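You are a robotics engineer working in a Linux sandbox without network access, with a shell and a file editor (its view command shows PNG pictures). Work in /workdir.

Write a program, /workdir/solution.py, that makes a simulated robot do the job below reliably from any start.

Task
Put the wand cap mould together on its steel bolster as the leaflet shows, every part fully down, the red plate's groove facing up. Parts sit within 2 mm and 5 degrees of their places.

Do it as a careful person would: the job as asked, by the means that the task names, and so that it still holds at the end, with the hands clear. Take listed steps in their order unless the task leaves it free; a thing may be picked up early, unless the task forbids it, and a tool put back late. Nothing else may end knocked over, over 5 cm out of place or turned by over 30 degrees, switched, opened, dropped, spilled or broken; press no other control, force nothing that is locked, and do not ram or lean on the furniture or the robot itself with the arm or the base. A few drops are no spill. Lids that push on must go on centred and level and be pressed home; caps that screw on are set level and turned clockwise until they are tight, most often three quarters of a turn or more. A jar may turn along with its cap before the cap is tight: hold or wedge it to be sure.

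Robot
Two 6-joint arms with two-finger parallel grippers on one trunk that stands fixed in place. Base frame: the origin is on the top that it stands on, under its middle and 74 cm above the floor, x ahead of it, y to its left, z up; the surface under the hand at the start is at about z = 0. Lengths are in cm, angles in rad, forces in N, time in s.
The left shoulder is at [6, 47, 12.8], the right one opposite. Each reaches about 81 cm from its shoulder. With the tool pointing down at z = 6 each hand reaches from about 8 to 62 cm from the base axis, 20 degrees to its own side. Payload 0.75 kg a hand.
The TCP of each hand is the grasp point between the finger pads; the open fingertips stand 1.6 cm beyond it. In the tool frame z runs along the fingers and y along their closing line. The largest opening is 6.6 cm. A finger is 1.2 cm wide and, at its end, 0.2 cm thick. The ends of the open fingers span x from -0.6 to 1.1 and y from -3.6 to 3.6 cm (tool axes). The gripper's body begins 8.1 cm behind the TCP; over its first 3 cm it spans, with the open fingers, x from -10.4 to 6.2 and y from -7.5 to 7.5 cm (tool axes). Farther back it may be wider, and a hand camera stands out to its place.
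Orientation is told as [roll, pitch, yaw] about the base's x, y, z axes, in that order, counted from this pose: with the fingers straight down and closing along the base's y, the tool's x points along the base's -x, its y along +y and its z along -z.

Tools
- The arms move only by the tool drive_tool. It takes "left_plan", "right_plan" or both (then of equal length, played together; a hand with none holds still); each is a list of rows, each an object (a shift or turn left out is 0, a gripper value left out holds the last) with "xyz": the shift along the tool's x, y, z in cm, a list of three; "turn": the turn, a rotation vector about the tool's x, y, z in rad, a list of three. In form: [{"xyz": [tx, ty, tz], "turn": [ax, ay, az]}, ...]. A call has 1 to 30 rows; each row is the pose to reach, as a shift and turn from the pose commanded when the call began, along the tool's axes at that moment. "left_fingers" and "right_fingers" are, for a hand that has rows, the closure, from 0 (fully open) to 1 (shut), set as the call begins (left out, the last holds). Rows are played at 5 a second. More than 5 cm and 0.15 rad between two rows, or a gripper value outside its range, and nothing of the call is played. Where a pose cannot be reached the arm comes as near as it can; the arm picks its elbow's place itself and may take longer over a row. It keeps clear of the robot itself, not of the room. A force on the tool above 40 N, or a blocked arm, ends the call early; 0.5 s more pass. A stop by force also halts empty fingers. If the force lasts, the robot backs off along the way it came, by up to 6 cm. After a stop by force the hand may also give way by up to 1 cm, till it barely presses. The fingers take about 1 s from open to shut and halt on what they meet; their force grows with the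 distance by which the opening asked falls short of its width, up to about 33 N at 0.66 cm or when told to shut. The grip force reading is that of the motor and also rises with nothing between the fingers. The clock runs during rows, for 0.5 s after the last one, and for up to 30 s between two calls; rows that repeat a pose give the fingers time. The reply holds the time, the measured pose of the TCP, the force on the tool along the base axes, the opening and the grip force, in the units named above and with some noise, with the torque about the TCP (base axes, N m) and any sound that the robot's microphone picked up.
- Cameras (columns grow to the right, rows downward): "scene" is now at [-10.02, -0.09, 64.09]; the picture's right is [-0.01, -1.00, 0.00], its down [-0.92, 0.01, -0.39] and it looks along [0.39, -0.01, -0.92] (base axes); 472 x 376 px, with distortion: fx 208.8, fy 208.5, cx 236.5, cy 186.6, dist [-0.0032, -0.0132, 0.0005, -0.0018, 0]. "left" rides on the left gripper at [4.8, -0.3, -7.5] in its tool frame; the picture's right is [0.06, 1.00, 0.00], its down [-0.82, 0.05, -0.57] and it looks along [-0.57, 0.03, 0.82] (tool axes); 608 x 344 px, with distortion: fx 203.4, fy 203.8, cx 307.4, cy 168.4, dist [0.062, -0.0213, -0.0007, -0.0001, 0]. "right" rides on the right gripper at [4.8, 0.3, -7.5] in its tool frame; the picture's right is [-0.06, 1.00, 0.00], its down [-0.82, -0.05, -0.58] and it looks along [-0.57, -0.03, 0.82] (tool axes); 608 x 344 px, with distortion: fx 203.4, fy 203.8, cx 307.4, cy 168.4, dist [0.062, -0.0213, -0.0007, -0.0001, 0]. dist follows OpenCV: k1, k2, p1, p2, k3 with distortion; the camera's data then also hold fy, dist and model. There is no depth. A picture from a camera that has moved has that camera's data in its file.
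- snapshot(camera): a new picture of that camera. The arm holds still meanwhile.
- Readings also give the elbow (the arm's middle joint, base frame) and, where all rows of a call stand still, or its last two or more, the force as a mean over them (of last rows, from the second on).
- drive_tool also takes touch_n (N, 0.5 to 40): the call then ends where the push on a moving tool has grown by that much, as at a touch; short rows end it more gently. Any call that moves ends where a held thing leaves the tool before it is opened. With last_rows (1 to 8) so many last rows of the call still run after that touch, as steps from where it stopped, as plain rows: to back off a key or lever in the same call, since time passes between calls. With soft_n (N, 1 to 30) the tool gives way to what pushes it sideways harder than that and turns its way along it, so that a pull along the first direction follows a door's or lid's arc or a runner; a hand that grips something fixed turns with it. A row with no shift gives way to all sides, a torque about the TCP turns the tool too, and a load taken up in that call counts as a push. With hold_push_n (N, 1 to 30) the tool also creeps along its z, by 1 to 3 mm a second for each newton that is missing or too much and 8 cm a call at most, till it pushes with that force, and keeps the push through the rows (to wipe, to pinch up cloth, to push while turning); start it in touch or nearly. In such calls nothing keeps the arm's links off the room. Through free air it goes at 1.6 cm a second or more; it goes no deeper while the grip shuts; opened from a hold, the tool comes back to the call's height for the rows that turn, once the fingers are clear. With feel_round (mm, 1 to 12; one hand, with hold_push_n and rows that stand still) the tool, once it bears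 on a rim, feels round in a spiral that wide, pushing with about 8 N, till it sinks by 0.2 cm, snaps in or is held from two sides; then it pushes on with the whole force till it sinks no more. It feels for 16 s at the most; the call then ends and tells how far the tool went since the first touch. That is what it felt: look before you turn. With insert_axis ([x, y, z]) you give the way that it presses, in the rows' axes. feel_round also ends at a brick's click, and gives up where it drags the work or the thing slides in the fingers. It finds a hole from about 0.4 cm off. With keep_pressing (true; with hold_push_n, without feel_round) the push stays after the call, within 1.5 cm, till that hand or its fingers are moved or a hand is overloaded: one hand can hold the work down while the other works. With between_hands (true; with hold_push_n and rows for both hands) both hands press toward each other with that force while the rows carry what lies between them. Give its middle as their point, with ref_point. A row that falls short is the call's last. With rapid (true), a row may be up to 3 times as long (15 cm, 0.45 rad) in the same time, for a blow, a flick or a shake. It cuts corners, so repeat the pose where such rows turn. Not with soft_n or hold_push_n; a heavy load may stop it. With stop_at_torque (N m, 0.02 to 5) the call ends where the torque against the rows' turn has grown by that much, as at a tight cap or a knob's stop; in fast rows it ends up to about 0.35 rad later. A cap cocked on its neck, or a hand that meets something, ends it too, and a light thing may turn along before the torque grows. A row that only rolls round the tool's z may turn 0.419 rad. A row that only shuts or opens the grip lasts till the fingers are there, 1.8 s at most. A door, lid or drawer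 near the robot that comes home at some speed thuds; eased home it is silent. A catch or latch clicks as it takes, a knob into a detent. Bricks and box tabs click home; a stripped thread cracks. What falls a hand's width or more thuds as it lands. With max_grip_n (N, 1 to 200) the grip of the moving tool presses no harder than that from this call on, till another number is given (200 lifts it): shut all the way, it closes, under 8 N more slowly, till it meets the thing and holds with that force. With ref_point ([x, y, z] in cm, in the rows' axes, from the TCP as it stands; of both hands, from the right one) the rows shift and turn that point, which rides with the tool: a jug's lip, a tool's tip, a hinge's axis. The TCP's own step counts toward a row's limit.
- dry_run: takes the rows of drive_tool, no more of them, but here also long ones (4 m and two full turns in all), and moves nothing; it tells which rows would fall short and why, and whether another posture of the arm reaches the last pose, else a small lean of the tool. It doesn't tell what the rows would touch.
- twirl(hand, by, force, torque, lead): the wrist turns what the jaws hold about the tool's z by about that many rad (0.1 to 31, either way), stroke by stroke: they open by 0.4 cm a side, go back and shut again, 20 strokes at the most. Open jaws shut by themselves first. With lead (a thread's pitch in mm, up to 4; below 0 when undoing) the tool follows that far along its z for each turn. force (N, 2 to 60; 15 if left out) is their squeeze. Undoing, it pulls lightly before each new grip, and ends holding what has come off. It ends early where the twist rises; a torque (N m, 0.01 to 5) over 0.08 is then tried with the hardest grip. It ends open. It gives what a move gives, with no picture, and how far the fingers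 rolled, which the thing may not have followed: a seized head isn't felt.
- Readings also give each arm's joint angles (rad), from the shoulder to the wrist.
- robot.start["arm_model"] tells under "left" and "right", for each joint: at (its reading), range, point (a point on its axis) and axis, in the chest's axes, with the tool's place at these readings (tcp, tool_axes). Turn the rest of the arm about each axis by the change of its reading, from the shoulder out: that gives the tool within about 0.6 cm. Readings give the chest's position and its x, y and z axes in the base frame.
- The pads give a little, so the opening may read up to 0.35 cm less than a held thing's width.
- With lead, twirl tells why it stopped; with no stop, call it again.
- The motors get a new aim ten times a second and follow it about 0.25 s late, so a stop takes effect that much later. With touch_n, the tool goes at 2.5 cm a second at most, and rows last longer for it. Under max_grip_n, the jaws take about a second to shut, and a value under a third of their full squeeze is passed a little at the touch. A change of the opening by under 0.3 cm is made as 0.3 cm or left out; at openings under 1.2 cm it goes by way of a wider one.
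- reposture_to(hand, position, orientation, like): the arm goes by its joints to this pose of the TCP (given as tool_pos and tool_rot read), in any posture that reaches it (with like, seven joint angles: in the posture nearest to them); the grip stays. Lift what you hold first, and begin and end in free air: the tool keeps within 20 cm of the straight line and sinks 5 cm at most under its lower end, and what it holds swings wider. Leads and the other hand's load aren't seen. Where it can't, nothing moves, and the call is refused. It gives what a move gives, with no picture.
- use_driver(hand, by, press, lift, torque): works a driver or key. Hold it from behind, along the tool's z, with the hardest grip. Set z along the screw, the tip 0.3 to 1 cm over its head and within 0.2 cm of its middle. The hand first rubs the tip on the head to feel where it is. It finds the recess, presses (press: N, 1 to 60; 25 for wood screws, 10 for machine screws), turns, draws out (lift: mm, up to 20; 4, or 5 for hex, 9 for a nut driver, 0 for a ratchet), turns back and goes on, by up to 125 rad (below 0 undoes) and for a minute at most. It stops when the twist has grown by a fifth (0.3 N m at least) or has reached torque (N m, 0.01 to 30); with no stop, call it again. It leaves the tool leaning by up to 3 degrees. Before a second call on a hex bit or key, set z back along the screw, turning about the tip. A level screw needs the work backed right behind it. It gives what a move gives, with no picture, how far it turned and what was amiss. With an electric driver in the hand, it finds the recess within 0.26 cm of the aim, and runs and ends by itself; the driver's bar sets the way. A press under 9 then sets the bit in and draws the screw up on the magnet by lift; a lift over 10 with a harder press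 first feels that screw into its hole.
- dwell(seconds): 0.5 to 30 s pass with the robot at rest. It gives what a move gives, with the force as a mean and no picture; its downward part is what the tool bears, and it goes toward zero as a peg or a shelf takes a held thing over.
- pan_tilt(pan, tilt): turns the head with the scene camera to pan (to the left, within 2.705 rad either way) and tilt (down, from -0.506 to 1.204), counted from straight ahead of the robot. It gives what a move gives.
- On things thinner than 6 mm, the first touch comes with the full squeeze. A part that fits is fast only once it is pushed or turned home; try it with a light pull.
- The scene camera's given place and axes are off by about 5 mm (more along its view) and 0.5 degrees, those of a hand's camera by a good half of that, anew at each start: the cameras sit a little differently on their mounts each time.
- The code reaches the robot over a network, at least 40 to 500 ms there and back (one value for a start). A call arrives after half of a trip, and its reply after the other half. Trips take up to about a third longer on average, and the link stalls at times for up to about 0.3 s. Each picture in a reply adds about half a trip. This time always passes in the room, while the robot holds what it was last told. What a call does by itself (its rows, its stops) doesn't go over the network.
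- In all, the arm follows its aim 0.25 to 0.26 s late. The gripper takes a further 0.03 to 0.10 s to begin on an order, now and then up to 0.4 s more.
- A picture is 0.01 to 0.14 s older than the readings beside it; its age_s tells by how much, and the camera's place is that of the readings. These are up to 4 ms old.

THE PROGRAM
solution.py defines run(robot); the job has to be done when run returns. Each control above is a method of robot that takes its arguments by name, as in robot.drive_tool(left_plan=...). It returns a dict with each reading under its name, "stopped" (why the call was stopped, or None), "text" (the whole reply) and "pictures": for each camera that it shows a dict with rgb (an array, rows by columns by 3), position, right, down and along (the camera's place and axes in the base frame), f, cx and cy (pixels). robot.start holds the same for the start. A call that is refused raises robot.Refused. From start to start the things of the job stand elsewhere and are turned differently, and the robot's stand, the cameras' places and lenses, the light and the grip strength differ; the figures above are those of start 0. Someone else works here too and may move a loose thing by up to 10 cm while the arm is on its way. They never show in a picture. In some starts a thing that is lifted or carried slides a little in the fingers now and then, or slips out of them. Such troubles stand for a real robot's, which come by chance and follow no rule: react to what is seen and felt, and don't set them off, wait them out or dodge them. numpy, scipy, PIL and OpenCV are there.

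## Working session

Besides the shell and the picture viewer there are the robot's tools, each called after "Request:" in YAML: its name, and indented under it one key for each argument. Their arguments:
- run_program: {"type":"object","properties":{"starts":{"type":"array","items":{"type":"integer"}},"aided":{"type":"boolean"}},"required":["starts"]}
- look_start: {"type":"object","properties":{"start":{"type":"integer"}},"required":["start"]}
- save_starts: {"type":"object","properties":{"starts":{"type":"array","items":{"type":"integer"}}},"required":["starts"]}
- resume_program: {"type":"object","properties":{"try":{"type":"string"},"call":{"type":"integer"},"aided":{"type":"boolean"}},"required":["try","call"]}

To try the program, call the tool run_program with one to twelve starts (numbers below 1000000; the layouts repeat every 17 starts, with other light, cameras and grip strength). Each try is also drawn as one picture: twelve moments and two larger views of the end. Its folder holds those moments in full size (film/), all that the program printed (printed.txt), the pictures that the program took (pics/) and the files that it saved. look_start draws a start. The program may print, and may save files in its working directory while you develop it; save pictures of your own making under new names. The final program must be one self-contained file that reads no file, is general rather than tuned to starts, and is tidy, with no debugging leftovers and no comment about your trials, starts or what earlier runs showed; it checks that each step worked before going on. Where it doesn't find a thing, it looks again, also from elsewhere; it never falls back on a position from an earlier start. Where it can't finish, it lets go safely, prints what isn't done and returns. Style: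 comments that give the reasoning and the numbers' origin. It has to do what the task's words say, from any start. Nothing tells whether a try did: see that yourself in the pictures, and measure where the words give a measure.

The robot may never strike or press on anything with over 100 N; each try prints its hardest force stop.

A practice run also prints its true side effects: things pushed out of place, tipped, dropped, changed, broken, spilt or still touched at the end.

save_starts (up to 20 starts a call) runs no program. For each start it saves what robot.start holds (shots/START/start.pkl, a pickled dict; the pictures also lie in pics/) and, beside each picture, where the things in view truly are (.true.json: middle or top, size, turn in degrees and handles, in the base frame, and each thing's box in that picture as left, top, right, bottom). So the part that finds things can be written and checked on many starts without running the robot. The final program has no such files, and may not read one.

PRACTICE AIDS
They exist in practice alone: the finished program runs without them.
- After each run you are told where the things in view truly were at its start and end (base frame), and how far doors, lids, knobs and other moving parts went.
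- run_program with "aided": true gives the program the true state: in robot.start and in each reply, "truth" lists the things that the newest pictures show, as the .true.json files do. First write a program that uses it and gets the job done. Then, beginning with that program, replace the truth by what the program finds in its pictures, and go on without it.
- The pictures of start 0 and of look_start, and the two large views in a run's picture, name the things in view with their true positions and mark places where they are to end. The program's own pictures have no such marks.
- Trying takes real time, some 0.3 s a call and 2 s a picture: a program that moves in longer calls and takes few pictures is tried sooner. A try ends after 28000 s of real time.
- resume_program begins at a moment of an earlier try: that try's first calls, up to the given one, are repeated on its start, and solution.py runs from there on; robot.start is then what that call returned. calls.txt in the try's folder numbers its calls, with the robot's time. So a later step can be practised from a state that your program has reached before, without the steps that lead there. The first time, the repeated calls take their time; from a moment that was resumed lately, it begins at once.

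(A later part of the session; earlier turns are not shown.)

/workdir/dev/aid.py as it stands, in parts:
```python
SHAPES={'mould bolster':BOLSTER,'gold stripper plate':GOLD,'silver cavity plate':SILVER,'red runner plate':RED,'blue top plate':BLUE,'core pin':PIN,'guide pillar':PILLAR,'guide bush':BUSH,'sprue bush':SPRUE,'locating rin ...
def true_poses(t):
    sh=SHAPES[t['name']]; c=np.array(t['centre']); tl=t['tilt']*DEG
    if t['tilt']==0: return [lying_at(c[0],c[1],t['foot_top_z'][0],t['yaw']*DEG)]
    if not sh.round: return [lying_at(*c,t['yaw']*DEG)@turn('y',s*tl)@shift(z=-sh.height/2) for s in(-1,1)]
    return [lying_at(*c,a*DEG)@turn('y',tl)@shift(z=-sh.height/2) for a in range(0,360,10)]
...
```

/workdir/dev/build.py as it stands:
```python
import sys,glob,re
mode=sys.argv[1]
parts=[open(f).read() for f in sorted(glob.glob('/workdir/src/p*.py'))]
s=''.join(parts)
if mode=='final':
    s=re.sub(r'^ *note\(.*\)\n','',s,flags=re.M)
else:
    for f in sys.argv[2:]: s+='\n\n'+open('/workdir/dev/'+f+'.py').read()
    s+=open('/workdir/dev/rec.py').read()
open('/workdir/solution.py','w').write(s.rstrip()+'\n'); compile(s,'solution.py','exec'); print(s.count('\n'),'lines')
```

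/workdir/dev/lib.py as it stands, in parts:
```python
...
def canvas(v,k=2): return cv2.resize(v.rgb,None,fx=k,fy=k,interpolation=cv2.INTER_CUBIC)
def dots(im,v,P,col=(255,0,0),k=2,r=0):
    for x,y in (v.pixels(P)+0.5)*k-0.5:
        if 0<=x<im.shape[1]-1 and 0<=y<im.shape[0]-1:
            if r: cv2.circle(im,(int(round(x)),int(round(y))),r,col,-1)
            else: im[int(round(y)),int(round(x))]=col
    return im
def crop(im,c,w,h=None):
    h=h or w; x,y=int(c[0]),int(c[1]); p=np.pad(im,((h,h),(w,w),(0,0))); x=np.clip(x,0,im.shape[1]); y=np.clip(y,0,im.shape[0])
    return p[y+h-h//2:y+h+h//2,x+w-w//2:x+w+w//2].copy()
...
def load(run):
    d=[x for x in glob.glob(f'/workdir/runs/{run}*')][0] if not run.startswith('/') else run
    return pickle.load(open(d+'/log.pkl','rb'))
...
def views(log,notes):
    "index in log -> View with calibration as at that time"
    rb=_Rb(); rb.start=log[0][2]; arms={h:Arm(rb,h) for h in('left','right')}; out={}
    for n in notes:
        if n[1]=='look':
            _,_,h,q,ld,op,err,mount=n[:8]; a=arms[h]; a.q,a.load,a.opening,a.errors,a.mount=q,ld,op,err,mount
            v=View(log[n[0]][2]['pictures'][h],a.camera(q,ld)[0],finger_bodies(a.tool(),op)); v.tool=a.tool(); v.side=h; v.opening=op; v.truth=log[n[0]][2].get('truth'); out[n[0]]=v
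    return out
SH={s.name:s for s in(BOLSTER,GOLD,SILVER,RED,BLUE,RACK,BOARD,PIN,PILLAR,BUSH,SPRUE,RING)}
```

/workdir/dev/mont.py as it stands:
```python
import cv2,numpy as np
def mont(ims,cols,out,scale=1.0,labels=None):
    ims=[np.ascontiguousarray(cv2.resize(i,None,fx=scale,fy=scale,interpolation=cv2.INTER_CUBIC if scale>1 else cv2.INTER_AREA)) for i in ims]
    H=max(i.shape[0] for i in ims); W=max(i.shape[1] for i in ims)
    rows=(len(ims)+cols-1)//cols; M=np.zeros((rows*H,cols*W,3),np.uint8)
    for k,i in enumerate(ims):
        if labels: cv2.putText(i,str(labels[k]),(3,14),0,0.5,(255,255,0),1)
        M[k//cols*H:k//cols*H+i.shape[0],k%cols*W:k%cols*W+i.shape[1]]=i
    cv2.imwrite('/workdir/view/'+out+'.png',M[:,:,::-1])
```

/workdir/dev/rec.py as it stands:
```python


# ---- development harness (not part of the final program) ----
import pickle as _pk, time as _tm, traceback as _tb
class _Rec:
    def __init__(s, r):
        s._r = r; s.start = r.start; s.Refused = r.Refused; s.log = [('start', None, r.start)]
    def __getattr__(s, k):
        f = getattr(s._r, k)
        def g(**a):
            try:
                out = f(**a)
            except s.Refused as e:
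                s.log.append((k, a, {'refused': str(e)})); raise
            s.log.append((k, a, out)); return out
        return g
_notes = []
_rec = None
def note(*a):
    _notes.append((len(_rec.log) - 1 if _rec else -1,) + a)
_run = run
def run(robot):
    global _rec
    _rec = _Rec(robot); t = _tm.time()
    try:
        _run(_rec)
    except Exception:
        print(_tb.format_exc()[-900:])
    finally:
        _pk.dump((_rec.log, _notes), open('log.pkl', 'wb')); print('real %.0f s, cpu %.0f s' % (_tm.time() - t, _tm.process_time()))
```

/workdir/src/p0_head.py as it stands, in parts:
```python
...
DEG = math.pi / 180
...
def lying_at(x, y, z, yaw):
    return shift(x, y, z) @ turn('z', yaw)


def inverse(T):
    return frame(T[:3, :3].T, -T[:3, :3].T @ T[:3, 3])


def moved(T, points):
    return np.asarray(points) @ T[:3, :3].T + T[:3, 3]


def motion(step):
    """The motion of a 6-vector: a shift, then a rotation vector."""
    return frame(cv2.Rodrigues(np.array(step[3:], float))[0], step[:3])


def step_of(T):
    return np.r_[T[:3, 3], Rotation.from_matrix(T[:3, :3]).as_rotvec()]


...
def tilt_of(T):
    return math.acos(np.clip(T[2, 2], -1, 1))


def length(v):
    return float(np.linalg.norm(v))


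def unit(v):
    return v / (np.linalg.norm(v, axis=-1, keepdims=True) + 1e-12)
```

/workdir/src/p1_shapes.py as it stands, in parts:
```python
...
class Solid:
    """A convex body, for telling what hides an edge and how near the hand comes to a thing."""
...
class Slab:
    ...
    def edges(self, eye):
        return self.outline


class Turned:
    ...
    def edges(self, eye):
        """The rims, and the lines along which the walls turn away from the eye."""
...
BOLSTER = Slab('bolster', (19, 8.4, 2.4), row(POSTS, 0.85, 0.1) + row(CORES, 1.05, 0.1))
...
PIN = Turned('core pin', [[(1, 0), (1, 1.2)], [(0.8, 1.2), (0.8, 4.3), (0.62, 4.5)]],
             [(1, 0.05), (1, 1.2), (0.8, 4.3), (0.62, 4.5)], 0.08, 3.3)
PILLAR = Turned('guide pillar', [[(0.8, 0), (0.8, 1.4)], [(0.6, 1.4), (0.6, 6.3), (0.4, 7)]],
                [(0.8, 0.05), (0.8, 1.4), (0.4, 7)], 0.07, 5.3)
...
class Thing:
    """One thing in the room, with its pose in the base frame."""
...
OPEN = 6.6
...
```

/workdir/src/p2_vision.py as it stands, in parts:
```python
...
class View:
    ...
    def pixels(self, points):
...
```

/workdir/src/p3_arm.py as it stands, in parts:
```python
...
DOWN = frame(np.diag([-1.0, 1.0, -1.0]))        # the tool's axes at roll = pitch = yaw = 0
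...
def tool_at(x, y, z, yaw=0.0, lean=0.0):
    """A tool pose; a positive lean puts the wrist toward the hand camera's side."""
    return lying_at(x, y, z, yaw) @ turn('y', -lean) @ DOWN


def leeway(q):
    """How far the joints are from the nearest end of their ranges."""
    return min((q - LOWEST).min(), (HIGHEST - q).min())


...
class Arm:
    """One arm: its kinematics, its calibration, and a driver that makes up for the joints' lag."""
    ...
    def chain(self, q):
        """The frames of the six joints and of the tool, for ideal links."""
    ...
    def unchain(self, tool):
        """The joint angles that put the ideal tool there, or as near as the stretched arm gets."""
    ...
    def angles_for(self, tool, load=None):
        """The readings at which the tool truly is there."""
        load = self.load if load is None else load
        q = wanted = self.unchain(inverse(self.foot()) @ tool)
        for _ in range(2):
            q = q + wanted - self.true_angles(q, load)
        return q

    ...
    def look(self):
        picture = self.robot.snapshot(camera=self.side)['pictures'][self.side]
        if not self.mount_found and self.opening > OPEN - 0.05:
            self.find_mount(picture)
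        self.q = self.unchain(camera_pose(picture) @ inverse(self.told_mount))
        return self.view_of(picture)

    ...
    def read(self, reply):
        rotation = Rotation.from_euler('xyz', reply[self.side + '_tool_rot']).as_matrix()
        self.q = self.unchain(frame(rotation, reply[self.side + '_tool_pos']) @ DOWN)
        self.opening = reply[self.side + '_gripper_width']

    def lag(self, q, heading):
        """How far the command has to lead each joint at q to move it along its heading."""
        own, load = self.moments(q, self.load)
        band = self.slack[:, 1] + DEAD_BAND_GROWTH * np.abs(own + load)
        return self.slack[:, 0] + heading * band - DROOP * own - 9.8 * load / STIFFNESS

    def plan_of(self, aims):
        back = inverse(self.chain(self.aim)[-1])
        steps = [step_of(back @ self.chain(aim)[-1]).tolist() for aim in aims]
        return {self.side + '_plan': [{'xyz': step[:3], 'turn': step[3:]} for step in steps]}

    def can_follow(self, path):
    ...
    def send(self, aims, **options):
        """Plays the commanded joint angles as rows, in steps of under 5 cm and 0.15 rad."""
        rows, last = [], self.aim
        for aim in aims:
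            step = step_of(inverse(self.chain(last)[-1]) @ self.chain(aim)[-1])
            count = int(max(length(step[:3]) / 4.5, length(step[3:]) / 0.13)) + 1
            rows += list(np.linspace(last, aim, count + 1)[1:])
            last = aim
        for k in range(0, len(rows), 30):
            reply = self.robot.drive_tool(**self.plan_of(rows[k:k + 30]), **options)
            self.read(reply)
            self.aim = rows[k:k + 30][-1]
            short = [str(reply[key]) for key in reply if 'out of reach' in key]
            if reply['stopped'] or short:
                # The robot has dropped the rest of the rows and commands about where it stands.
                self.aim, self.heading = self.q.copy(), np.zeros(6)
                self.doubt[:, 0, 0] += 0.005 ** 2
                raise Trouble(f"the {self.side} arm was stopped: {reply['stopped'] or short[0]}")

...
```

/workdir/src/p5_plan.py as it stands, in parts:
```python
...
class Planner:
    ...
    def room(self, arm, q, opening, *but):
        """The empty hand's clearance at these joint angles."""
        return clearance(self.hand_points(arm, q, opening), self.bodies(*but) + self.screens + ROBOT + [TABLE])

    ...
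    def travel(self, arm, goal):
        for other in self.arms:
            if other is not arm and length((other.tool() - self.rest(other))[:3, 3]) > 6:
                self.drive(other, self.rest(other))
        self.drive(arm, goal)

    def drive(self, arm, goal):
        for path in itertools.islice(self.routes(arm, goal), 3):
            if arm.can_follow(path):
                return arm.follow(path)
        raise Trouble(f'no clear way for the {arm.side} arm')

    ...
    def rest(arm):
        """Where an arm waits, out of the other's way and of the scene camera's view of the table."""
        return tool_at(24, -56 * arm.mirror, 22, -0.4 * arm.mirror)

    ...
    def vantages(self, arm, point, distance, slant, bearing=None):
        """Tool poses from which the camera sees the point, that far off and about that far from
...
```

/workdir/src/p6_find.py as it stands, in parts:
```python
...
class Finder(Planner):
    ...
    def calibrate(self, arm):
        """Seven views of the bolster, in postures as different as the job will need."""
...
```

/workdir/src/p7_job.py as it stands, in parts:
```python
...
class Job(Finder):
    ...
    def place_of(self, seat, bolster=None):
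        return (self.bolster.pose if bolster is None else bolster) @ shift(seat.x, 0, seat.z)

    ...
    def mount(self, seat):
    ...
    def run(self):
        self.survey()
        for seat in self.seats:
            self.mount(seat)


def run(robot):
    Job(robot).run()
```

```bash
cd /workdir && cat > dev/mock.py <<'E'
# kinematic mock without pictures: checks the logic and the planner on all layouts
exec(open('/workdir/dev/lib.py').read())
import json,traceback
exec(open('/workdir/dev/aid.py').read().split('def aided_survey')[0])
class Mock:
    class Refused(Exception): pass
    def __init__(s,k):
        s.start=pickle.load(open(f'/workdir/shots/{k}/start.pkl','rb')); s.state=dict(s.start); s.t=0; s.n=0; s.pics=0; s.cmd={}; s.truth={}
        for f in glob.glob(f'/workdir/shots/{k}/pics/*.true.json'):
            for t in json.load(open(f))['things']: s.truth[(t['name'],tuple(t['centre']))]=t
    def dry_run(s,**a): return {}
    def drive_tool(s,**a):
        h='left' if 'left_plan' in a else 'right'; arm=s.arms[h]; rows=a[h+'_plan']; assert 1<=len(rows)<=30
        T0=s.cmd.setdefault(h,arm.chain(arm.aim)[-1]); last=T0
        for r in rows:
            T=T0@motion(np.r_[r['xyz'],r['turn']]); d=step_of(inverse(last)@T); assert length(d[:3])<5 and length(d[3:])<0.15,d; last=T
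        s.cmd[h]=T; aim=arm.unchain(T); q=aim.copy()
        for _ in range(4): q=aim-arm.lag(q,arm.heading)
        R=arm.chain(q)[-1]; s.state[h+'_tool_pos']=R[:3,3]; s.state[h+'_tool_rot']=Rotation.from_matrix((R@DOWN)[:3,:3]).as_euler('xyz')
        if h+'_fingers' in a:
            w=(1-a[h+'_fingers'])*OPEN
            s.state[h+'_gripper_width']=w if w>0 else s.width-0.11
        s.t+=0.2*len(rows)+0.9; s.n+=1
        return dict(s.state)
class MJob(Job):
    def sight(s,arm): s.robot.pics+=1
    def relocate(s,arm,thing,*a,**k): s.robot.width=thing.shape.width; s.robot.pics+=1
    def see_grip(s,arm,view): pass
    def see_mould(s,arm,view): return s.bolster.pose
    def inspect(s,arm,seat):
        top = moved(s.place_of(seat), (0, 0, seat.shape.height))
        s.travel(arm, next(s.vantages(arm, top, 14 if seat.shape.round else 17, 35 * DEG))); seat.thing.pose=s.place_of(seat)
    def survey(s):
        for arm in s.arms: s.drive(arm,s.rest(arm))
        for t in s.robot.truth.values():
            if t['name'] in SHAPES: P=true_poses(t); s.things.append(Thing(SHAPES[t['name']],P[np.random.randint(len(P))]))
            if t['name']=='mould leaflet': s.screens=[(Solid([(x,y,z) for x in(-21,21) for y,z in((-9.6,0),(9.6,0),(9.6,26.5),(2,26.5))]),lying_at(*t['centre'][:2],0,t['yaw']*DEG))]
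        s.bolster=[t for t in s.things if t.shape is BOLSTER][0]
        for arm in s.arms[::-1]: s.calibrate(arm)
Arm.look=lambda s:setattr(s.robot,'pics',s.robot.pics+1)
Arm.find_mount=lambda s,p:None
plans=[]
def note(*a):
    if a[0]=='plan':
        T=a[3]@a[4]; plans.append(f"{a[1].split()[0][:3]}{a[1].split()[1][:2]}:{a[2][0]}{math.degrees(math.asin(-T[2,0]))*-1:.0f}")
for k in map(int,sys.argv[1:]):
    np.random.seed(k); t0=time.process_time(); r=Mock(k); j=MJob(r); r.arms={a.side:a for a in j.arms}; plans.clear()
    try: j.run(); res='ok'
    except Trouble as e: res='TROUBLE '+str(e)
    except Exception: res=traceback.format_exc()[-700:]
    print(k,res,'t=%.0f calls=%d pics=%d cpu=%.0f'%(r.t,r.n,r.pics,time.process_time()-t0),' '.join(plans),flush=True)
E
export OMP_NUM_THREADS=1 OPENBLAS_NUM_THREADS=1; time python dev/mock.py 0 1
```

```text
0 ok t=944 calls=417 pics=88 cpu=28 guipi:r35 guipi:r12 corpi:r27 corpi:r20 corpi:r12 corpi:r12 golpl:l4 silpl:r20 guibu:l12 guibu:r12 redpl:l4 blupl:l12 sprbu:r20 locri:r20
1 ok t=967 calls=415 pics=88 cpu=21 guipi:r27 guipi:r12 corpi:l12 corpi:r12 corpi:r12 corpi:r12 golpl:l4 silpl:l12 guibu:r27 guibu:r12 redpl:l4 blupl:l12 sprbu:r12 locri:r12
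real	0m51.039s
user	0m50.288s
sys	0m0.724s
```

```bash
cd /workdir && export OMP_NUM_THREADS=1 OPENBLAS_NUM_THREADS=1; python dev/build.py dev aid; (python dev/mock.py 2 3 4 5 6 7 8 9 > /tmp/m1.txt &  python dev/mock.py 10 11 12 13 14 15 16 > /tmp/m2.txt; wait); cat /tmp/m1.txt /tmp/m2.txt
```

```text
1272 lines
2 TROUBLE no clear way for the right arm t=223 calls=81 pics=27 cpu=7 guipi:r27 guipi:r12 corpi:r12
3 TROUBLE no clear way for the right arm t=228 calls=82 pics=27 cpu=6 guipi:r27 guipi:r12 corpi:r20
4 TROUBLE no clear way for the right arm t=217 calls=80 pics=26 cpu=6 guipi:r12 guipi:r12 corpi:r12
5 TROUBLE no clear way for the right arm t=226 calls=82 pics=27 cpu=5 guipi:r27 guipi:r12 corpi:r12
6 ok t=953 calls=414 pics=88 cpu=27 guipi:r27 guipi:r12 corpi:r20 corpi:r12 corpi:r12 corpi:r12 golpl:l12 silpl:l12 guibu:l12 guibu:r12 redpl:l12 blupl:l12 sprbu:r20 locri:r8
7 ok t=930 calls=415 pics=88 cpu=23 guipi:r20 guipi:r12 corpi:r12 corpi:r20 corpi:r12 corpi:r12 golpl:l20 silpl:l20 guibu:r20 guibu:r12 redpl:l20 blupl:l20 sprbu:r12 locri:r22
8 TROUBLE no clear way for the right arm t=224 calls=81 pics=27 cpu=8 guipi:r27 guipi:r12 corpi:r20
9 TROUBLE no clear way for the right arm t=204 calls=80 pics=25 cpu=7 guipi:r20 guipi:r12 corpi:r12
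10 ok t=960 calls=418 pics=88 cpu=27 guipi:r35 guipi:r12 corpi:l12 corpi:r20 corpi:r12 corpi:r12 golpl:l12 silpl:l12 guibu:r35 guibu:r12 redpl:l12 blupl:l12 sprbu:r20 locri:r20
11 TROUBLE no clear way for the right arm t=200 calls=76 pics=24 cpu=3 guipi:r12 guipi:r12 corpi:r12
12 TROUBLE no clear way for the right arm t=220 calls=80 pics=27 cpu=6 guipi:r12 guipi:r12 corpi:r12
13 TROUBLE no clear way for the left arm t=717 calls=317 pics=66 cpu=22 guipi:l27 guipi:r12 corpi:l12 corpi:l12 corpi:r44 corpi:r20 golpl:l12 silpl:l12 guibu:r44 guibu:r20 redpl:l12
14 ok t=969 calls=417 pics=88 cpu=27 guipi:r27 guipi:r12 corpi:r20 corpi:l12 corpi:r12 corpi:r12 golpl:l4 silpl:l12 guibu:r35 guibu:r12 redpl:l4 blupl:l12 sprbu:r12 locri:r1
15 ok t=941 calls=411 pics=88 cpu=26 guipi:r27 guipi:r12 corpi:r20 corpi:r12 corpi:r20 corpi:r12 golpl:l4 silpl:l5 guibu:l20 guibu:r12 redpl:l4 blupl:l12 sprbu:r12 locri:r12
16 ok t=1010 calls=439 pics=93 cpu=26 guipi:r27 guipi:r12 corpi:l12 corpi:r12 corpi:r12 corpi:r-45 corpi:r12 golpl:l12 silpl:l20 guibu:r20 guibu:r12 redpl:l12 blupl:l12 sprbu:r12 locri:r12
```

Request:
run_program:
  starts: [0,1]
  aided: true

```text
start 0: the program ran to its end; ended at 169 s after 100 calls; force stops 0; side effects: mould pillar0 is still touched; picture: runs/013_start0/film.png
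truly, at the start (base frame, cm): mould bolster middle [32.4, 2.9, 1.2], turned -89.0 degrees; gold stripper plate middle [34.8, 36.0, 2.1], turned 0.0 degrees; silver cavity plate middle [22.6, -4.7, 1.1], turned -97.0 degrees; red runner plate middle [34.8, 44.5, 2.1], turned 0.0 degrees; blue top plate middle [34.8, 27.5, 2.3], turned 0.0 degrees; core pin middle [15.6, -8.9, 2.3], turned -10.0 degrees; core pin middle [43.0, -14.4, 2.3], turned 23.0 degrees; core pin middle [8.6, -27.7, 2.3], turned -112.0 degrees; core pin middle [18.3, -22.5, 2.3], turned -127.0 degrees; guide pillar middle [36.8, -14.5, 4.1], turned -90.0 degrees; guide bush middle [36.8, -24.9, 1.7], turned -90.0 degrees; guide pillar middle [36.8, -19.7, 4.1], turned -90.0 degrees; guide bush middle [41.8, 3.5, 1.1], turned 3.0 degrees; sprue bush middle [24.1, -36.6, 1.4], turned -138.0 degrees; locating ring middle [37.7, -45.0, 0.6], turned -167.0 degrees; plate board middle [34.8, 31.7, 0.8], turned -90.0 degrees
truly, at the end (base frame, cm): mould bolster middle [32.4, 2.9, 1.2], turned -89.0 degrees; gold stripper plate middle [34.8, 36.0, 2.1], turned 0.0 degrees; silver cavity plate middle [22.6, -4.7, 1.1], turned -97.0 degrees; red runner plate middle [34.8, 44.5, 2.1], turned 0.0 degrees; blue top plate middle [34.8, 27.5, 2.3], turned 0.0 degrees; core pin middle [15.6, -8.9, 2.3], turned -10.0 degrees; core pin middle [43.0, -14.4, 2.3], turned 23.0 degrees; core pin middle [8.6, -27.7, 2.3], turned -112.0 degrees; core pin middle [18.3, -22.5, 2.3], turned -127.0 degrees; guide pillar middle [36.9, -14.4, 7.5], turned -89.0 degrees; guide bush middle [36.8, -24.9, 1.7], turned -90.0 degrees; guide pillar middle [36.8, -19.7, 4.1], turned -90.0 degrees; guide bush middle [41.8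, 3.5, 1.1], turned 3.0 degrees; sprue bush middle [24.1, -36.6, 1.4], turned -138.0 degrees; locating ring middle [37.7, -45.0, 0.6], turned -167.0 degrees; core rack middle [33.8, -25.3, 0.7], turned -90.0 degrees
Traceback (most recent call last):
  File "solution.py", line 1268, in run
    _run(_rec)
    ~~~~^^^^^^
  File "solution.py", line 1206, in run
    Job(robot).run()
    ~~~~~~~~~~~~~~^^
  File "solution.py", line 1202, in run
    self.mount(seat)
    ~~~~~~~~~~^^^^^^
  File "solution.py", line 1183, in mount
    self.insert(arm, seat)
    ~~~~~~~~~~~^^^^^^^^^^^
  File "solution.py", line 1139, in insert
    self.travel(arm, shift(*aside) @ shift(z=0.7 * (not shape.round)) @ over)
    ~~~~~~~~~~~^^^^^^^^^^^^^^^^^^^^^^^^^^^^^^^^^^^^^^^^^^^^^^^^^^^^^^^^^^^^^^
  File "solution.py", line 818, in travel
    self.drive(arm, goal)
    ~~~~~~~~~~^^^^^^^^^^^
  File "solution.py", line 824, in drive
    raise Trouble(f'no clear way for the {arm.side} arm')
<run_path>.Trouble: no clear way for the right arm

real 104 s, cpu 9 s

start 1: the program ran to its end; ended at 142 s after 88 calls; force stops 0; side effects: none; picture: runs/013_start1/film.png
truly, at the start (base frame, cm): mould bolster middle [29.3, 2.8, 1.2], turned -78.0 degrees; gold stripper plate middle [34.3, 36.2, 2.1], turned -1.0 degrees; silver cavity plate middle [34.0, 19.2, 2.7], turned -1.0 degrees; red runner plate middle [34.5, 44.7, 2.1], turned -1.0 degrees; blue top plate middle [34.2, 27.7, 2.3], turned -1.0 degrees; core pin middle [32.6, -47.4, 2.3], turned 16.0 degrees; core pin middle [40.8, 4.4, 2.3], turned 48.0 degrees; core pin middle [15.5, -34.2, 2.3], turned -44.0 degrees; core pin middle [21.1, -34.4, 2.3], turned -180.0 degrees; guide pillar middle [35.2, -13.1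, 4.1], turned -89.0 degrees; guide bush middle [35.4, -23.5, 1.7], turned -89.0 degrees; guide pillar middle [35.3, -18.3, 4.1], turned -89.0 degrees; guide bush middle [42.7, -34.9, 1.1], turned -5.0 degrees; sprue bush middle [10.7, -23.9, 1.4], turned -153.0 degrees; locating ring middle [41.7, -16.2, 0.6], turned -59.0 degrees; plate board middle [34.2, 31.9, 0.8], turned -91.0 degrees
truly, at the end (base frame, cm): mould bolster middle [29.3, 2.8, 1.2], turned -78.0 degrees; gold stripper plate middle [34.3, 36.2, 2.1], turned -1.0 degrees; silver cavity plate middle [34.0, 19.2, 2.7], turned -1.0 degrees; red runner plate middle [34.5, 44.7, 2.1], turned -1.0 degrees; blue top plate middle [34.2, 27.7, 2.3], turned -1.0 degrees; core pin middle [32.6, -47.4, 2.3], turned 16.0 degrees; core pin middle [40.8, 4.4, 2.3], turned 48.0 degrees; core pin middle [15.5, -34.2, 2.3], turned -44.0 degrees; core pin middle [21.1, -34.4, 2.3], turned -180.0 degrees; guide pillar middle [35.2, -13.1, 4.1], turned -89.0 degrees; guide bush middle [35.4, -23.5, 1.7], turned -89.0 degrees; guide pillar middle [35.3, -18.3, 4.1], turned -89.0 degrees; guide bush middle [42.7, -34.9, 1.1], turned -5.0 degrees; sprue bush middle [10.7, -23.9, 1.4], turned -153.0 degrees; locating ring middle [41.7, -16.2, 0.6], turned -59.0 degrees; core rack middle [32.4, -23.9, 0.7], turned -89.0 degrees
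Traceback (most recent call last):
  File "solution.py", line 1268, in run
    _run(_rec)
    ~~~~^^^^^^
  File "solution.py", line 1206, in run
    Job(robot).run()
    ~~~~~~~~~~~~~~^^
  File "solution.py", line 1202, in run
    self.mount(seat)
    ~~~~~~~~~~^^^^^^
  File "solution.py", line 1182, in mount
    arm = self.pick(thing, self.place_of(seat), rise)
  File "solution.py", line 1058, in pick
    self.relocate(arm, thing)
    ~~~~~~~~~~~~~^^^^^^^^^^^^
  File "solution.py", line 986, in relocate
    raise Trouble(f'the {thing.shape.name} is not where it was')
<run_path>.Trouble: the guide pillar is not where it was

real 88 s, cpu 9 s
```

```bash
cd /workdir && cat > dev/show.py <<'E'
# python dev/show.py RUN [from to] : prints notes ; python dev/show.py RUN pics i j k : overlays
exec(open('/workdir/dev/lib.py').read())
log,notes=load(sys.argv[1]); args=sys.argv[2:]
def fmt(x):
    if isinstance(x,np.ndarray):
        if x.shape==(4,4): return '@'+str(x[:3,3].round(2))+'t%.0f'%(tilt_of(x)/DEG)
        if x.shape==(6,): return str(np.r_[x[:3],x[3:]/DEG].round(2))
        return str(x.round(2))
    if isinstance(x,(float,np.floating)): return '%.2f'%x
    return str(x)
if args and args[0] in('pics','full'):
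    V=views(log,notes); ims=[]; lab=[]
    for i in map(int,args[1:]):
        i=max(k for k in V if k<=i); v=V[i]; k=2 if args[0]=='full' else 3; im=canvas(v,k); c=None
        for n in notes:
            if n[1]=='fit' and i<=n[0]<min([j for j in V if j>i],default=1e9):
                sh=SH[n[3]]; e=v.edges(sh,n[4],[]); dots(im,v,moved(n[4],e[:,:3]),(255,0,0),k,1 if k==3 else 0)
                if c is None or n[2]!='mould': c=v.pixels(moved(n[4],(0,0,sh.height/2)))*k
        ims.append(im if args[0]=='full' else crop(im,c if c is not None else (912,560),520,420)); lab.append(str(i))
    mont(ims,1 if args[0]=='full' and len(ims)<2 else 2 if args[0]=='full' else 3,'a',1 if args[0]!='full' or len(ims)<2 else 0.66,lab)
else:
    a,b=(int(args[0]),int(args[1])) if len(args)>1 else (0,1e9)
    skip=set(('look','follow')+tuple(x[1:] for x in args[2:] if x[0]=='-'))
    for n in notes:
        if a<=n[0]<=b and n[1] not in skip and not(n[1]=='fit' and n[2] in skip): print(' '.join(fmt(x) for x in n))
    for i,(k,ar,r) in enumerate(log):
        if a<=i<=b and (r.get('stopped') or 'refused' in r or any('short' in x or 'reach' in x for x in r)): print(i,k,{x:r[x] for x in r if x in('stopped','refused') or 'short' in x or 'reach' in x})
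E
python dev/show.py 013_start0; python dev/show.py 013_start1 60 100
```

```text
5 scene
9 fit cal bolster @[32.47  3.04 -0.19]t1 1.00 [-0.14  0.08 -0.19  0.93  0.75  1.02]
9 fit cal silver plate @[22.53 -4.83  0.17]t1 0.90 [ 0.14 -0.05  0.17  0.32  1.04  0.41]
9 fit cal blue plate @[34.68 27.16  1.19]t1 0.88 [-0.12 -0.34 -0.41  0.67 -0.32  0.1 ]
12 fit cal bolster @[32.46  2.47  0.03]t0 1.00 [ 0.03  0.01  0.03 -0.05 -0.47 -0.01]
12 fit cal silver plate @[22.72 -5.2   0.12]t1 1.00 [ 0.04 -0.03  0.12 -1.2   0.02 -0.1 ]
15 fit cal bolster @[32.2   2.16  0.05]t1 1.00 [ 0.08  0.01  0.05  0.48 -0.37 -0.04]
15 fit cal silver plate @[21.86 -5.09 -0.09]t2 0.98 [ 0.04 -0.14 -0.09 -1.84  0.27 -0.21]
18 fit cal blue plate @[34.58 26.76  1.59]t1 0.82 [-0.02  0.16 -0.01  1.02 -0.68 -0.11]
21 fit cal bolster @[31.68  2.27 -0.01]t1 1.00 [-0.08  0.02 -0.01  0.97 -0.44 -0.2 ]
21 fit cal silver plate @[21.58 -5.01  0.07]t2 0.93 [-0.15 -0.02  0.07  1.59  0.42 -0.14]
21 fit cal blue plate @[34.77 26.72  1.26]t1 0.86 [ 0.12  0.34 -0.34 -0.35 -0.8  -0.34]
24 fit cal bolster @[31.34  2.11  0.02]t0 1.00 [-0.07 -0.02  0.02 -0.04  0.1  -0.02]
24 fit cal silver plate @[21.3  -4.86  0.18]t1 0.92 [-0.27  0.03  0.18  0.83  0.51 -0.12]
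27 fit cal bolster @[30.93  1.79  0.1 ]t1 1.00 [ 0.09 -0.16  0.1   0.27  0.5   0.2 ]
27 fit cal silver plate @[20.73 -5.17 -0.09]t3 0.91 [ 0.06  0.06 -0.09  2.52  0.11 -0.06]
30 fit cal gold plate @[34.3  34.84  1.66]t1 0.96 [-0.5  -1.16  0.06  0.61 -0.31 -2.63]
30 fit cal red plate @[34.71 43.1   1.72]t2 0.95 [-0.09 -1.4   0.12 -0.79 -1.35 -4.03]
30 fit cal blue plate @[33.89 26.47  1.6 ]t0 0.93 [-0.18  0.01  0.   -0.23  0.41 -0.01]
33 fit cal gold plate @[34.24 34.75  1.54]t2 0.93 [-0.02 -0.04 -0.06 -1.8  -0.74 -0.02]
33 fit cal red plate @[34.6  43.15  1.49]t1 0.88 [ 0.    0.05 -0.11  0.21  0.61  0.33]
33 fit cal blue plate @[33.81 26.02  1.56]t0 0.92 [ 0.03 -0.01 -0.04 -0.23 -0.24  0.16]
36 fit cal gold plate @[34.29 34.37  1.53]t1 0.86 [ 0.14 -0.02 -0.07  0.03 -1.06 -0.85]
36 fit cal blue plate @[33.53 25.75  1.64]t0 0.86 [-0.04 -0.11  0.04 -0.07 -0.26 -0.11]
42 fit cal bolster @[32.15  3.23  0.07]t1 1.00 [-1.89  2.54  0.07  0.07  0.56  2.87]
42 fit cal silver plate @[20.55 -5.1   0.33]t1 0.91 [-0.   -0.1   0.33 -0.77 -0.09 -0.19]
45 fit cal bolster @[31.24  2.84  0.04]t1 1.00 [-0.33 -0.19  0.04 -0.38 -0.61 -0.11]
45 fit cal silver plate @[22.37 -4.61  0.03]t1 0.98 [ 0.   -0.07  0.03 -1.19 -0.05 -0.01]
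48 fit cal bolster @[32.35  2.92 -0.03]t0 1.00 [ 0.    0.05 -0.03  0.04 -0.46  0.17]
51 fit cal silver plate @[22.49 -4.55 -0.05]t1 0.89 [-0.02 -0.03 -0.05 -1.34 -0.66  0.37]
54 fit cal silver plate @[22.6  -4.67 -0.14]t2 0.89 [ 0.08  0.02 -0.14 -0.98  1.77  0.22]
57 fit cal bolster @[32.52  2.92 -0.03]t1 1.00 [ 0.04  0.14 -0.03  0.7   0.04 -0.04]
57 fit cal silver plate @[22.63 -4.63 -0.08]t1 0.84 [ 0.02 -0.04 -0.08 -1.09 -0.   -0.04]
60 fit cal silver plate @[22.66 -4.58  0.03]t1 0.88 [-0.02 -0.01  0.03  1.2  -0.07  0.  ]
63 fit cal silver plate @[22.58 -4.71 -0.06]t2 0.97 [ 0.08  0.   -0.06  0.51 -1.64 -0.14]
69 fit cal silver plate @[22.51 -4.57 -0.36]t1 0.92 [-0.05 -0.06 -0.36 -0.47  0.53 -0.16]
78 gauge @[-0.11 -0.26  0.  ]t0
78 plan guide pillar right @[ 36.77 -14.55   0.6 ]t0 @[-0.75 -0.43  5.8 ]t145
82 fit pre guide pillar @[ 36.66 -14.42   0.64]t0 0.72 [-0.14 -0.11  0.04 -0.15  0.14 -0.04]
93 reached [ 0.08 -0.01 -0.12]
94 fit pre guide pillar @[ 36.58 -14.47   0.62]t0 0.67 [ 0.05 -0.08 -0.02 -0.08 -0.12  0.02]
95 shut guide pillar 1.08
97 fit grip guide pillar @[ 36.76 -14.5    3.99]t0 0.93 [ 0.02 -0.12 -0.02 -0.11  0.42 -0.08]
1 dry_run {'stopped': None, 'every row is in reach': ''}
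3 dry_run {'stopped': None, 'every row is in reach': ''}
6 dry_run {'stopped': None, 'every row is in reach': ''}
10 dry_run {'stopped': None, 'every row is in reach': ''}
13 dry_run {'stopped': None, 'every row is in reach': ''}
16 dry_run {'stopped': None, 'every row is in reach': ''}
19 dry_run {'stopped': None, 'every row is in reach': ''}
22 dry_run {'stopped': None, 'every row is in reach': ''}
25 dry_run {'stopped': None, 'every row is in reach': ''}
28 dry_run {'stopped': None, 'every row is in reach': ''}
31 dry_run {'stopped': None, 'every row is in reach': ''}
34 dry_run {'stopped': None, 'every row is in reach': ''}
37 dry_run {'stopped': None, 'every row is in reach': ''}
39 dry_run {'stopped': None, 'every row is in reach': ''}
43 dry_run {'stopped': None, 'every row is in reach': ''}
46 dry_run {'stopped': None, 'every row is in reach': ''}
49 dry_run {'stopped': None, 'every row is in reach': ''}
52 dry_run {'stopped': None, 'every row is in reach': ''}
55 dry_run {'stopped': None, 'every row is in reach': ''}
58 dry_run {'stopped': None, 'every row is in reach': ''}
61 dry_run {'stopped': None, 'every row is in reach': ''}
64 dry_run {'stopped': None, 'every row is in reach': ''}
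67 dry_run {'stopped': None, 'every row is in reach': ''}
70 dry_run {'stopped': None, 'every row is in reach': ''}
73 dry_run {'stopped': None, 'every row is in reach': ''}
76 dry_run {'stopped': None, 'every row is in reach': ''}
79 dry_run {'stopped': None, 'every row is in reach': ''}
98 dry_run {'stopped': None, 'right hand would fall short': 'row 19 (row 19: the arm is stretched; short by 1.2 cm and 5.288 rad; another posture of the arm reaches the last pose)'}
99 dry_run {'stopped': None, 'right hand would fall short': 'row 19 (row 19: the arm is stretched; short by 1.6 cm and 5.341 rad; another posture of the arm reaches the last pose)'}
100 dry_run {'stopped': None, 'right hand would fall short': 'row 19 (row 19: the arm is stretched; short by 2.1 cm and 5.184 rad; another posture of the arm reaches the last pose)'}
60 fit cal bolster @[29.41  3.2   0.08]t1 1.00 [-0.11 -0.01  0.08  0.65  0.11 -0.02]
78 gauge @[-0.    0.03  0.  ]t0
78 plan guide pillar right @[ 35.26 -12.89   0.6 ]t0 @[-0.76 -0.2   5.91]t153
81 fit pre guide pillar @[ 35.5  -12.85   0.64]t0 0.60 [-0.04  0.24  0.04 -0.1   0.07 -0.  ]
87 reached [-0.03 -0.06 -0.02]
88 fit pre guide pillar @[ 35.49 -12.92   0.65]t0 0.32 [ 0.07 -0.01  0.02  0.    0.   -0.  ]
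61 dry_run {'stopped': None, 'every row is in reach': ''}
64 dry_run {'stopped': None, 'every row is in reach': ''}
67 dry_run {'stopped': None, 'every row is in reach': ''}
70 dry_run {'stopped': None, 'every row is in reach': ''}
73 dry_run {'stopped': None, 'every row is in reach': ''}
76 dry_run {'stopped': None, 'every row is in reach': ''}
79 dry_run {'stopped': None, 'every row is in reach': ''}
```

```bash
cd /workdir && sed -i "s/or any('short' in x or 'reach' in x for x in r))/or any('short' in x or 'out of reach' in x for x in r))/" dev/show.py && python dev/show.py 013_start1 pics 81 88 && cp view/a.png view/b.png && python dev/show.py 013_start0 pics 82 94 97
```

```text
(no output)
```

View /workdir/view/a.png

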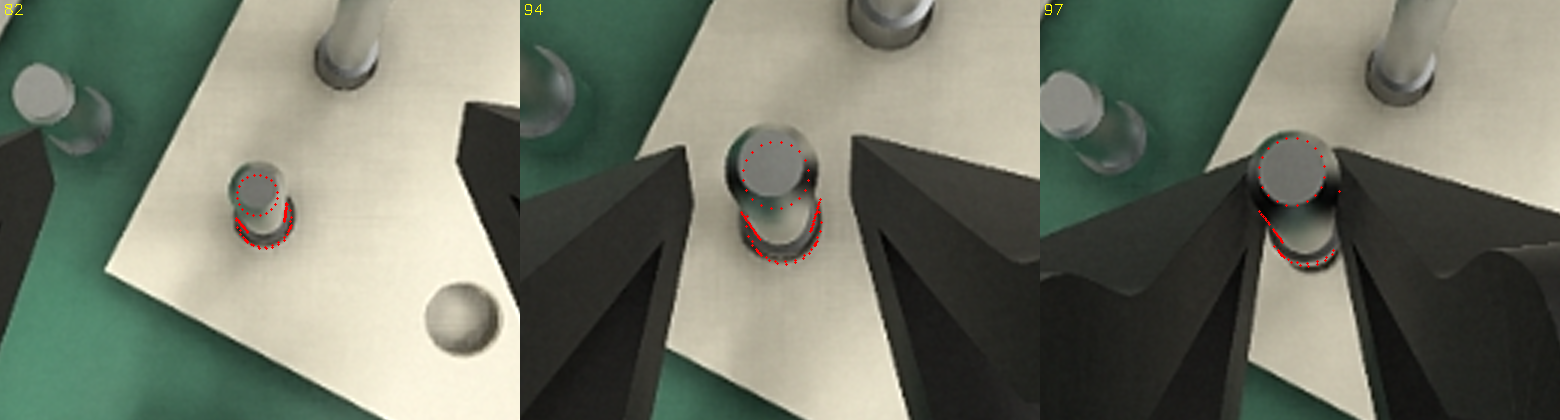

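View /workdir/view/b.png

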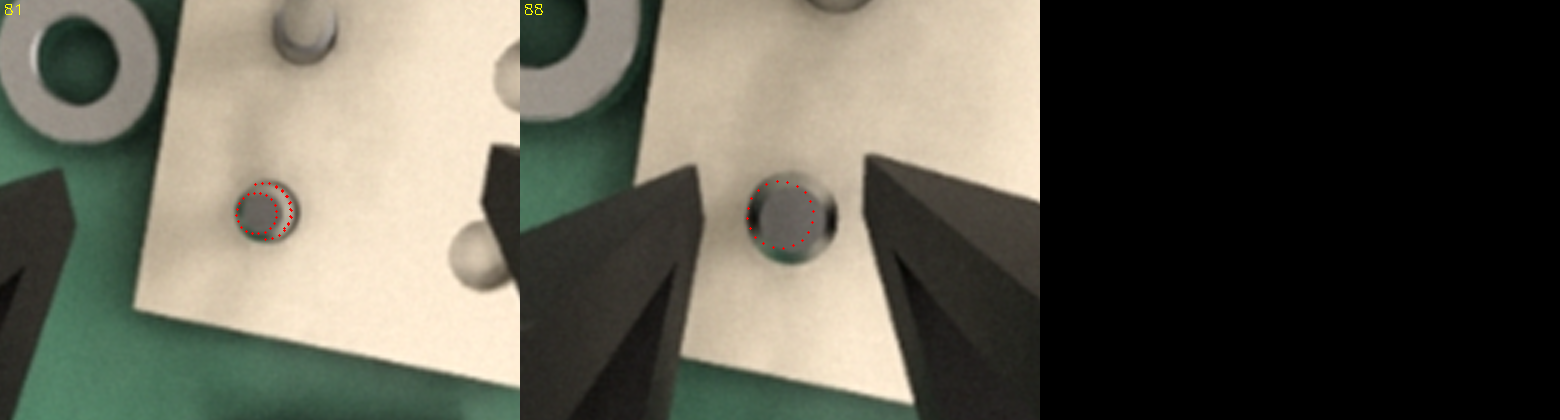

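```bash
cd /workdir && python - <<'E'
import re
s=open('src/p3_arm.py').read()
s=s.replace("""        steps = [step_of(back @ self.chain(aim)[-1]).tolist() for aim in aims]
        return {self.side + '_plan': [{'xyz': step[:3], 'turn': step[3:]} for step in steps]}
""","""        rows, spin = [], np.zeros(3)
        for aim in aims:
            step = step_of(back @ self.chain(aim)[-1])
            # Past half a turn the rotation vector has to grow on rather than flip.
            spin = min(step[3:], step[3:] - 2 * math.pi * unit(step[3:]), key=lambda v: length(v - spin))
            rows.append({'xyz': step[:3].tolist(), 'turn': spin.tolist()})
        return {self.side + '_plan': rows}
""")
s=s.replace("""        for k in range(0, len(rows), 30):
            reply = self.robot.drive_tool(**self.plan_of(rows[k:k + 30]), **options)
            self.read(reply)
            self.aim = rows[k:k + 30][-1]
""","""        for k in range(0, len(rows), 22):       # 22 rows turn by less than half a turn
            reply = self.robot.drive_tool(**self.plan_of(rows[k:k + 22]), **options)
            self.read(reply)
            self.aim = rows[k:k + 22][-1]
""")
open('src/p3_arm.py','w').write(s)
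E
cat > dev/x6.py <<'E'
def x6(self):
    self.survey(); arm=self.arms[0]
    done={}
    for th in list(self.things):
        if not th.shape.round or done.get(th.shape,0)>=(2 if th.shape in(PIN,PILLAR) else 1): continue
        done[th.shape]=done.get(th.shape,0)+1
        p=moved(th.pose,(0,0,th.shape.height/2)); opts=[]
        for yaw,lean,d,sp in itertools.product(range(-180,180,15),(25,35,45,55),(10,12),(-0.15,0.1)):
            tool=tool_at(0,0,0,yaw*DEG,lean*DEG); way=tool[:3,:3]@arm.mount[:3,:3]@unit(np.array([0,sp,1.]))
            tool[:3,3]=p-d*way-tool[:3,:3]@arm.mount[:3,3]; q=arm.angles_for(tool)
            if leeway(q)>0.05: opts.append((-way[2]+0.03*d,yaw,tool,q))
        used=[]
        for c,yaw,tool,q in sorted(opts,key=lambda o:o[0]):
            if len(used)<3 and all(abs((yaw-u+180)%360-180)>35 for u in used) and self.room(arm,q,OPEN)>0.9:
                try: self.travel(arm,tool)
                except Trouble as e: print(e); continue
                used.append(yaw); arm.look(); note('side',th.shape.name,th.pose)
    self.drive(arm,self.rest(arm))
Job.run=x6
E
python dev/build.py dev aid x6
```

```text
1298 lines
```

Request:
run_program:
  starts: [0]
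  aided: true

```text
start 0: the program ran to its end; ended at 313 s after 147 calls; force stops 0; side effects: none; picture: runs/014_start0/film.png
truly, at the start (base frame, cm): mould bolster middle [32.4, 2.9, 1.2], turned -89.0 degrees; gold stripper plate middle [34.8, 36.0, 2.1], turned 0.0 degrees; silver cavity plate middle [22.6, -4.7, 1.1], turned -97.0 degrees; red runner plate middle [34.8, 44.5, 2.1], turned 0.0 degrees; blue top plate middle [34.8, 27.5, 2.3], turned 0.0 degrees; core pin middle [15.6, -8.9, 2.3], turned -10.0 degrees; core pin middle [43.0, -14.4, 2.3], turned 23.0 degrees; core pin middle [8.6, -27.7, 2.3], turned -112.0 degrees; core pin middle [18.3, -22.5, 2.3], turned -127.0 degrees; guide pillar middle [36.8, -14.5, 4.1], turned -90.0 degrees; guide bush middle [36.8, -24.9, 1.7], turned -90.0 degrees; guide pillar middle [36.8, -19.7, 4.1], turned -90.0 degrees; guide bush middle [41.8, 3.5, 1.1], turned 3.0 degrees; sprue bush middle [24.1, -36.6, 1.4], turned -138.0 degrees; locating ring middle [37.7, -45.0, 0.6], turned -167.0 degrees; plate board middle [34.8, 31.7, 0.8], turned -90.0 degrees
truly, at the end (base frame, cm): mould bolster middle [32.4, 2.9, 1.2], turned -89.0 degrees; gold stripper plate middle [34.8, 36.0, 2.1], turned 0.0 degrees; silver cavity plate middle [22.6, -4.7, 1.1], turned -97.0 degrees; red runner plate middle [34.8, 44.5, 2.1], turned 0.0 degrees; blue top plate middle [34.8, 27.5, 2.3], turned 0.0 degrees; core pin middle [15.6, -8.9, 2.3], turned -10.0 degrees; core pin middle [43.0, -14.4, 2.3], turned 23.0 degrees; core pin middle [8.6, -27.7, 2.3], turned -112.0 degrees; core pin middle [18.3, -22.5, 2.3], turned -127.0 degrees; guide pillar middle [36.8, -14.5, 4.1], turned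 -90.0 degrees; guide bush middle [36.8, -24.9, 1.7], turned -90.0 degrees; guide pillar middle [36.8, -19.7, 4.1], turned -90.0 degrees; guide bush middle [41.8, 3.5, 1.1], turned 3.0 degrees; sprue bush middle [23.8, -44.2, 1.4], turned -137.0 degrees; locating ring middle [37.7, -45.0, 0.6], turned -167.0 degrees; blue hose plug middle [47.1, 50.2, 0.7], turned 180.0 degrees
real 189 s, cpu 11 s
```

```bash
cd /workdir && cat > dev/an11.py <<'E'
exec(open('/workdir/dev/lib.py').read())
log,notes=load('014_start0'); V=views(log,notes); ims=[];lab=[]
for n in notes:
    if n[1]=='side':
        v=V[n[0]]; sh=SH[n[2]]; im=canvas(v,3); c=v.pixels(moved(n[3],(0,0,sh.height/2)))*3
        ims.append(crop(im,c,260,400)); lab.append(f'{n[0]} {n[2]}')
mont(ims,7,'a',1,lab)
E
python dev/an11.py
```

```text
(no output)
```

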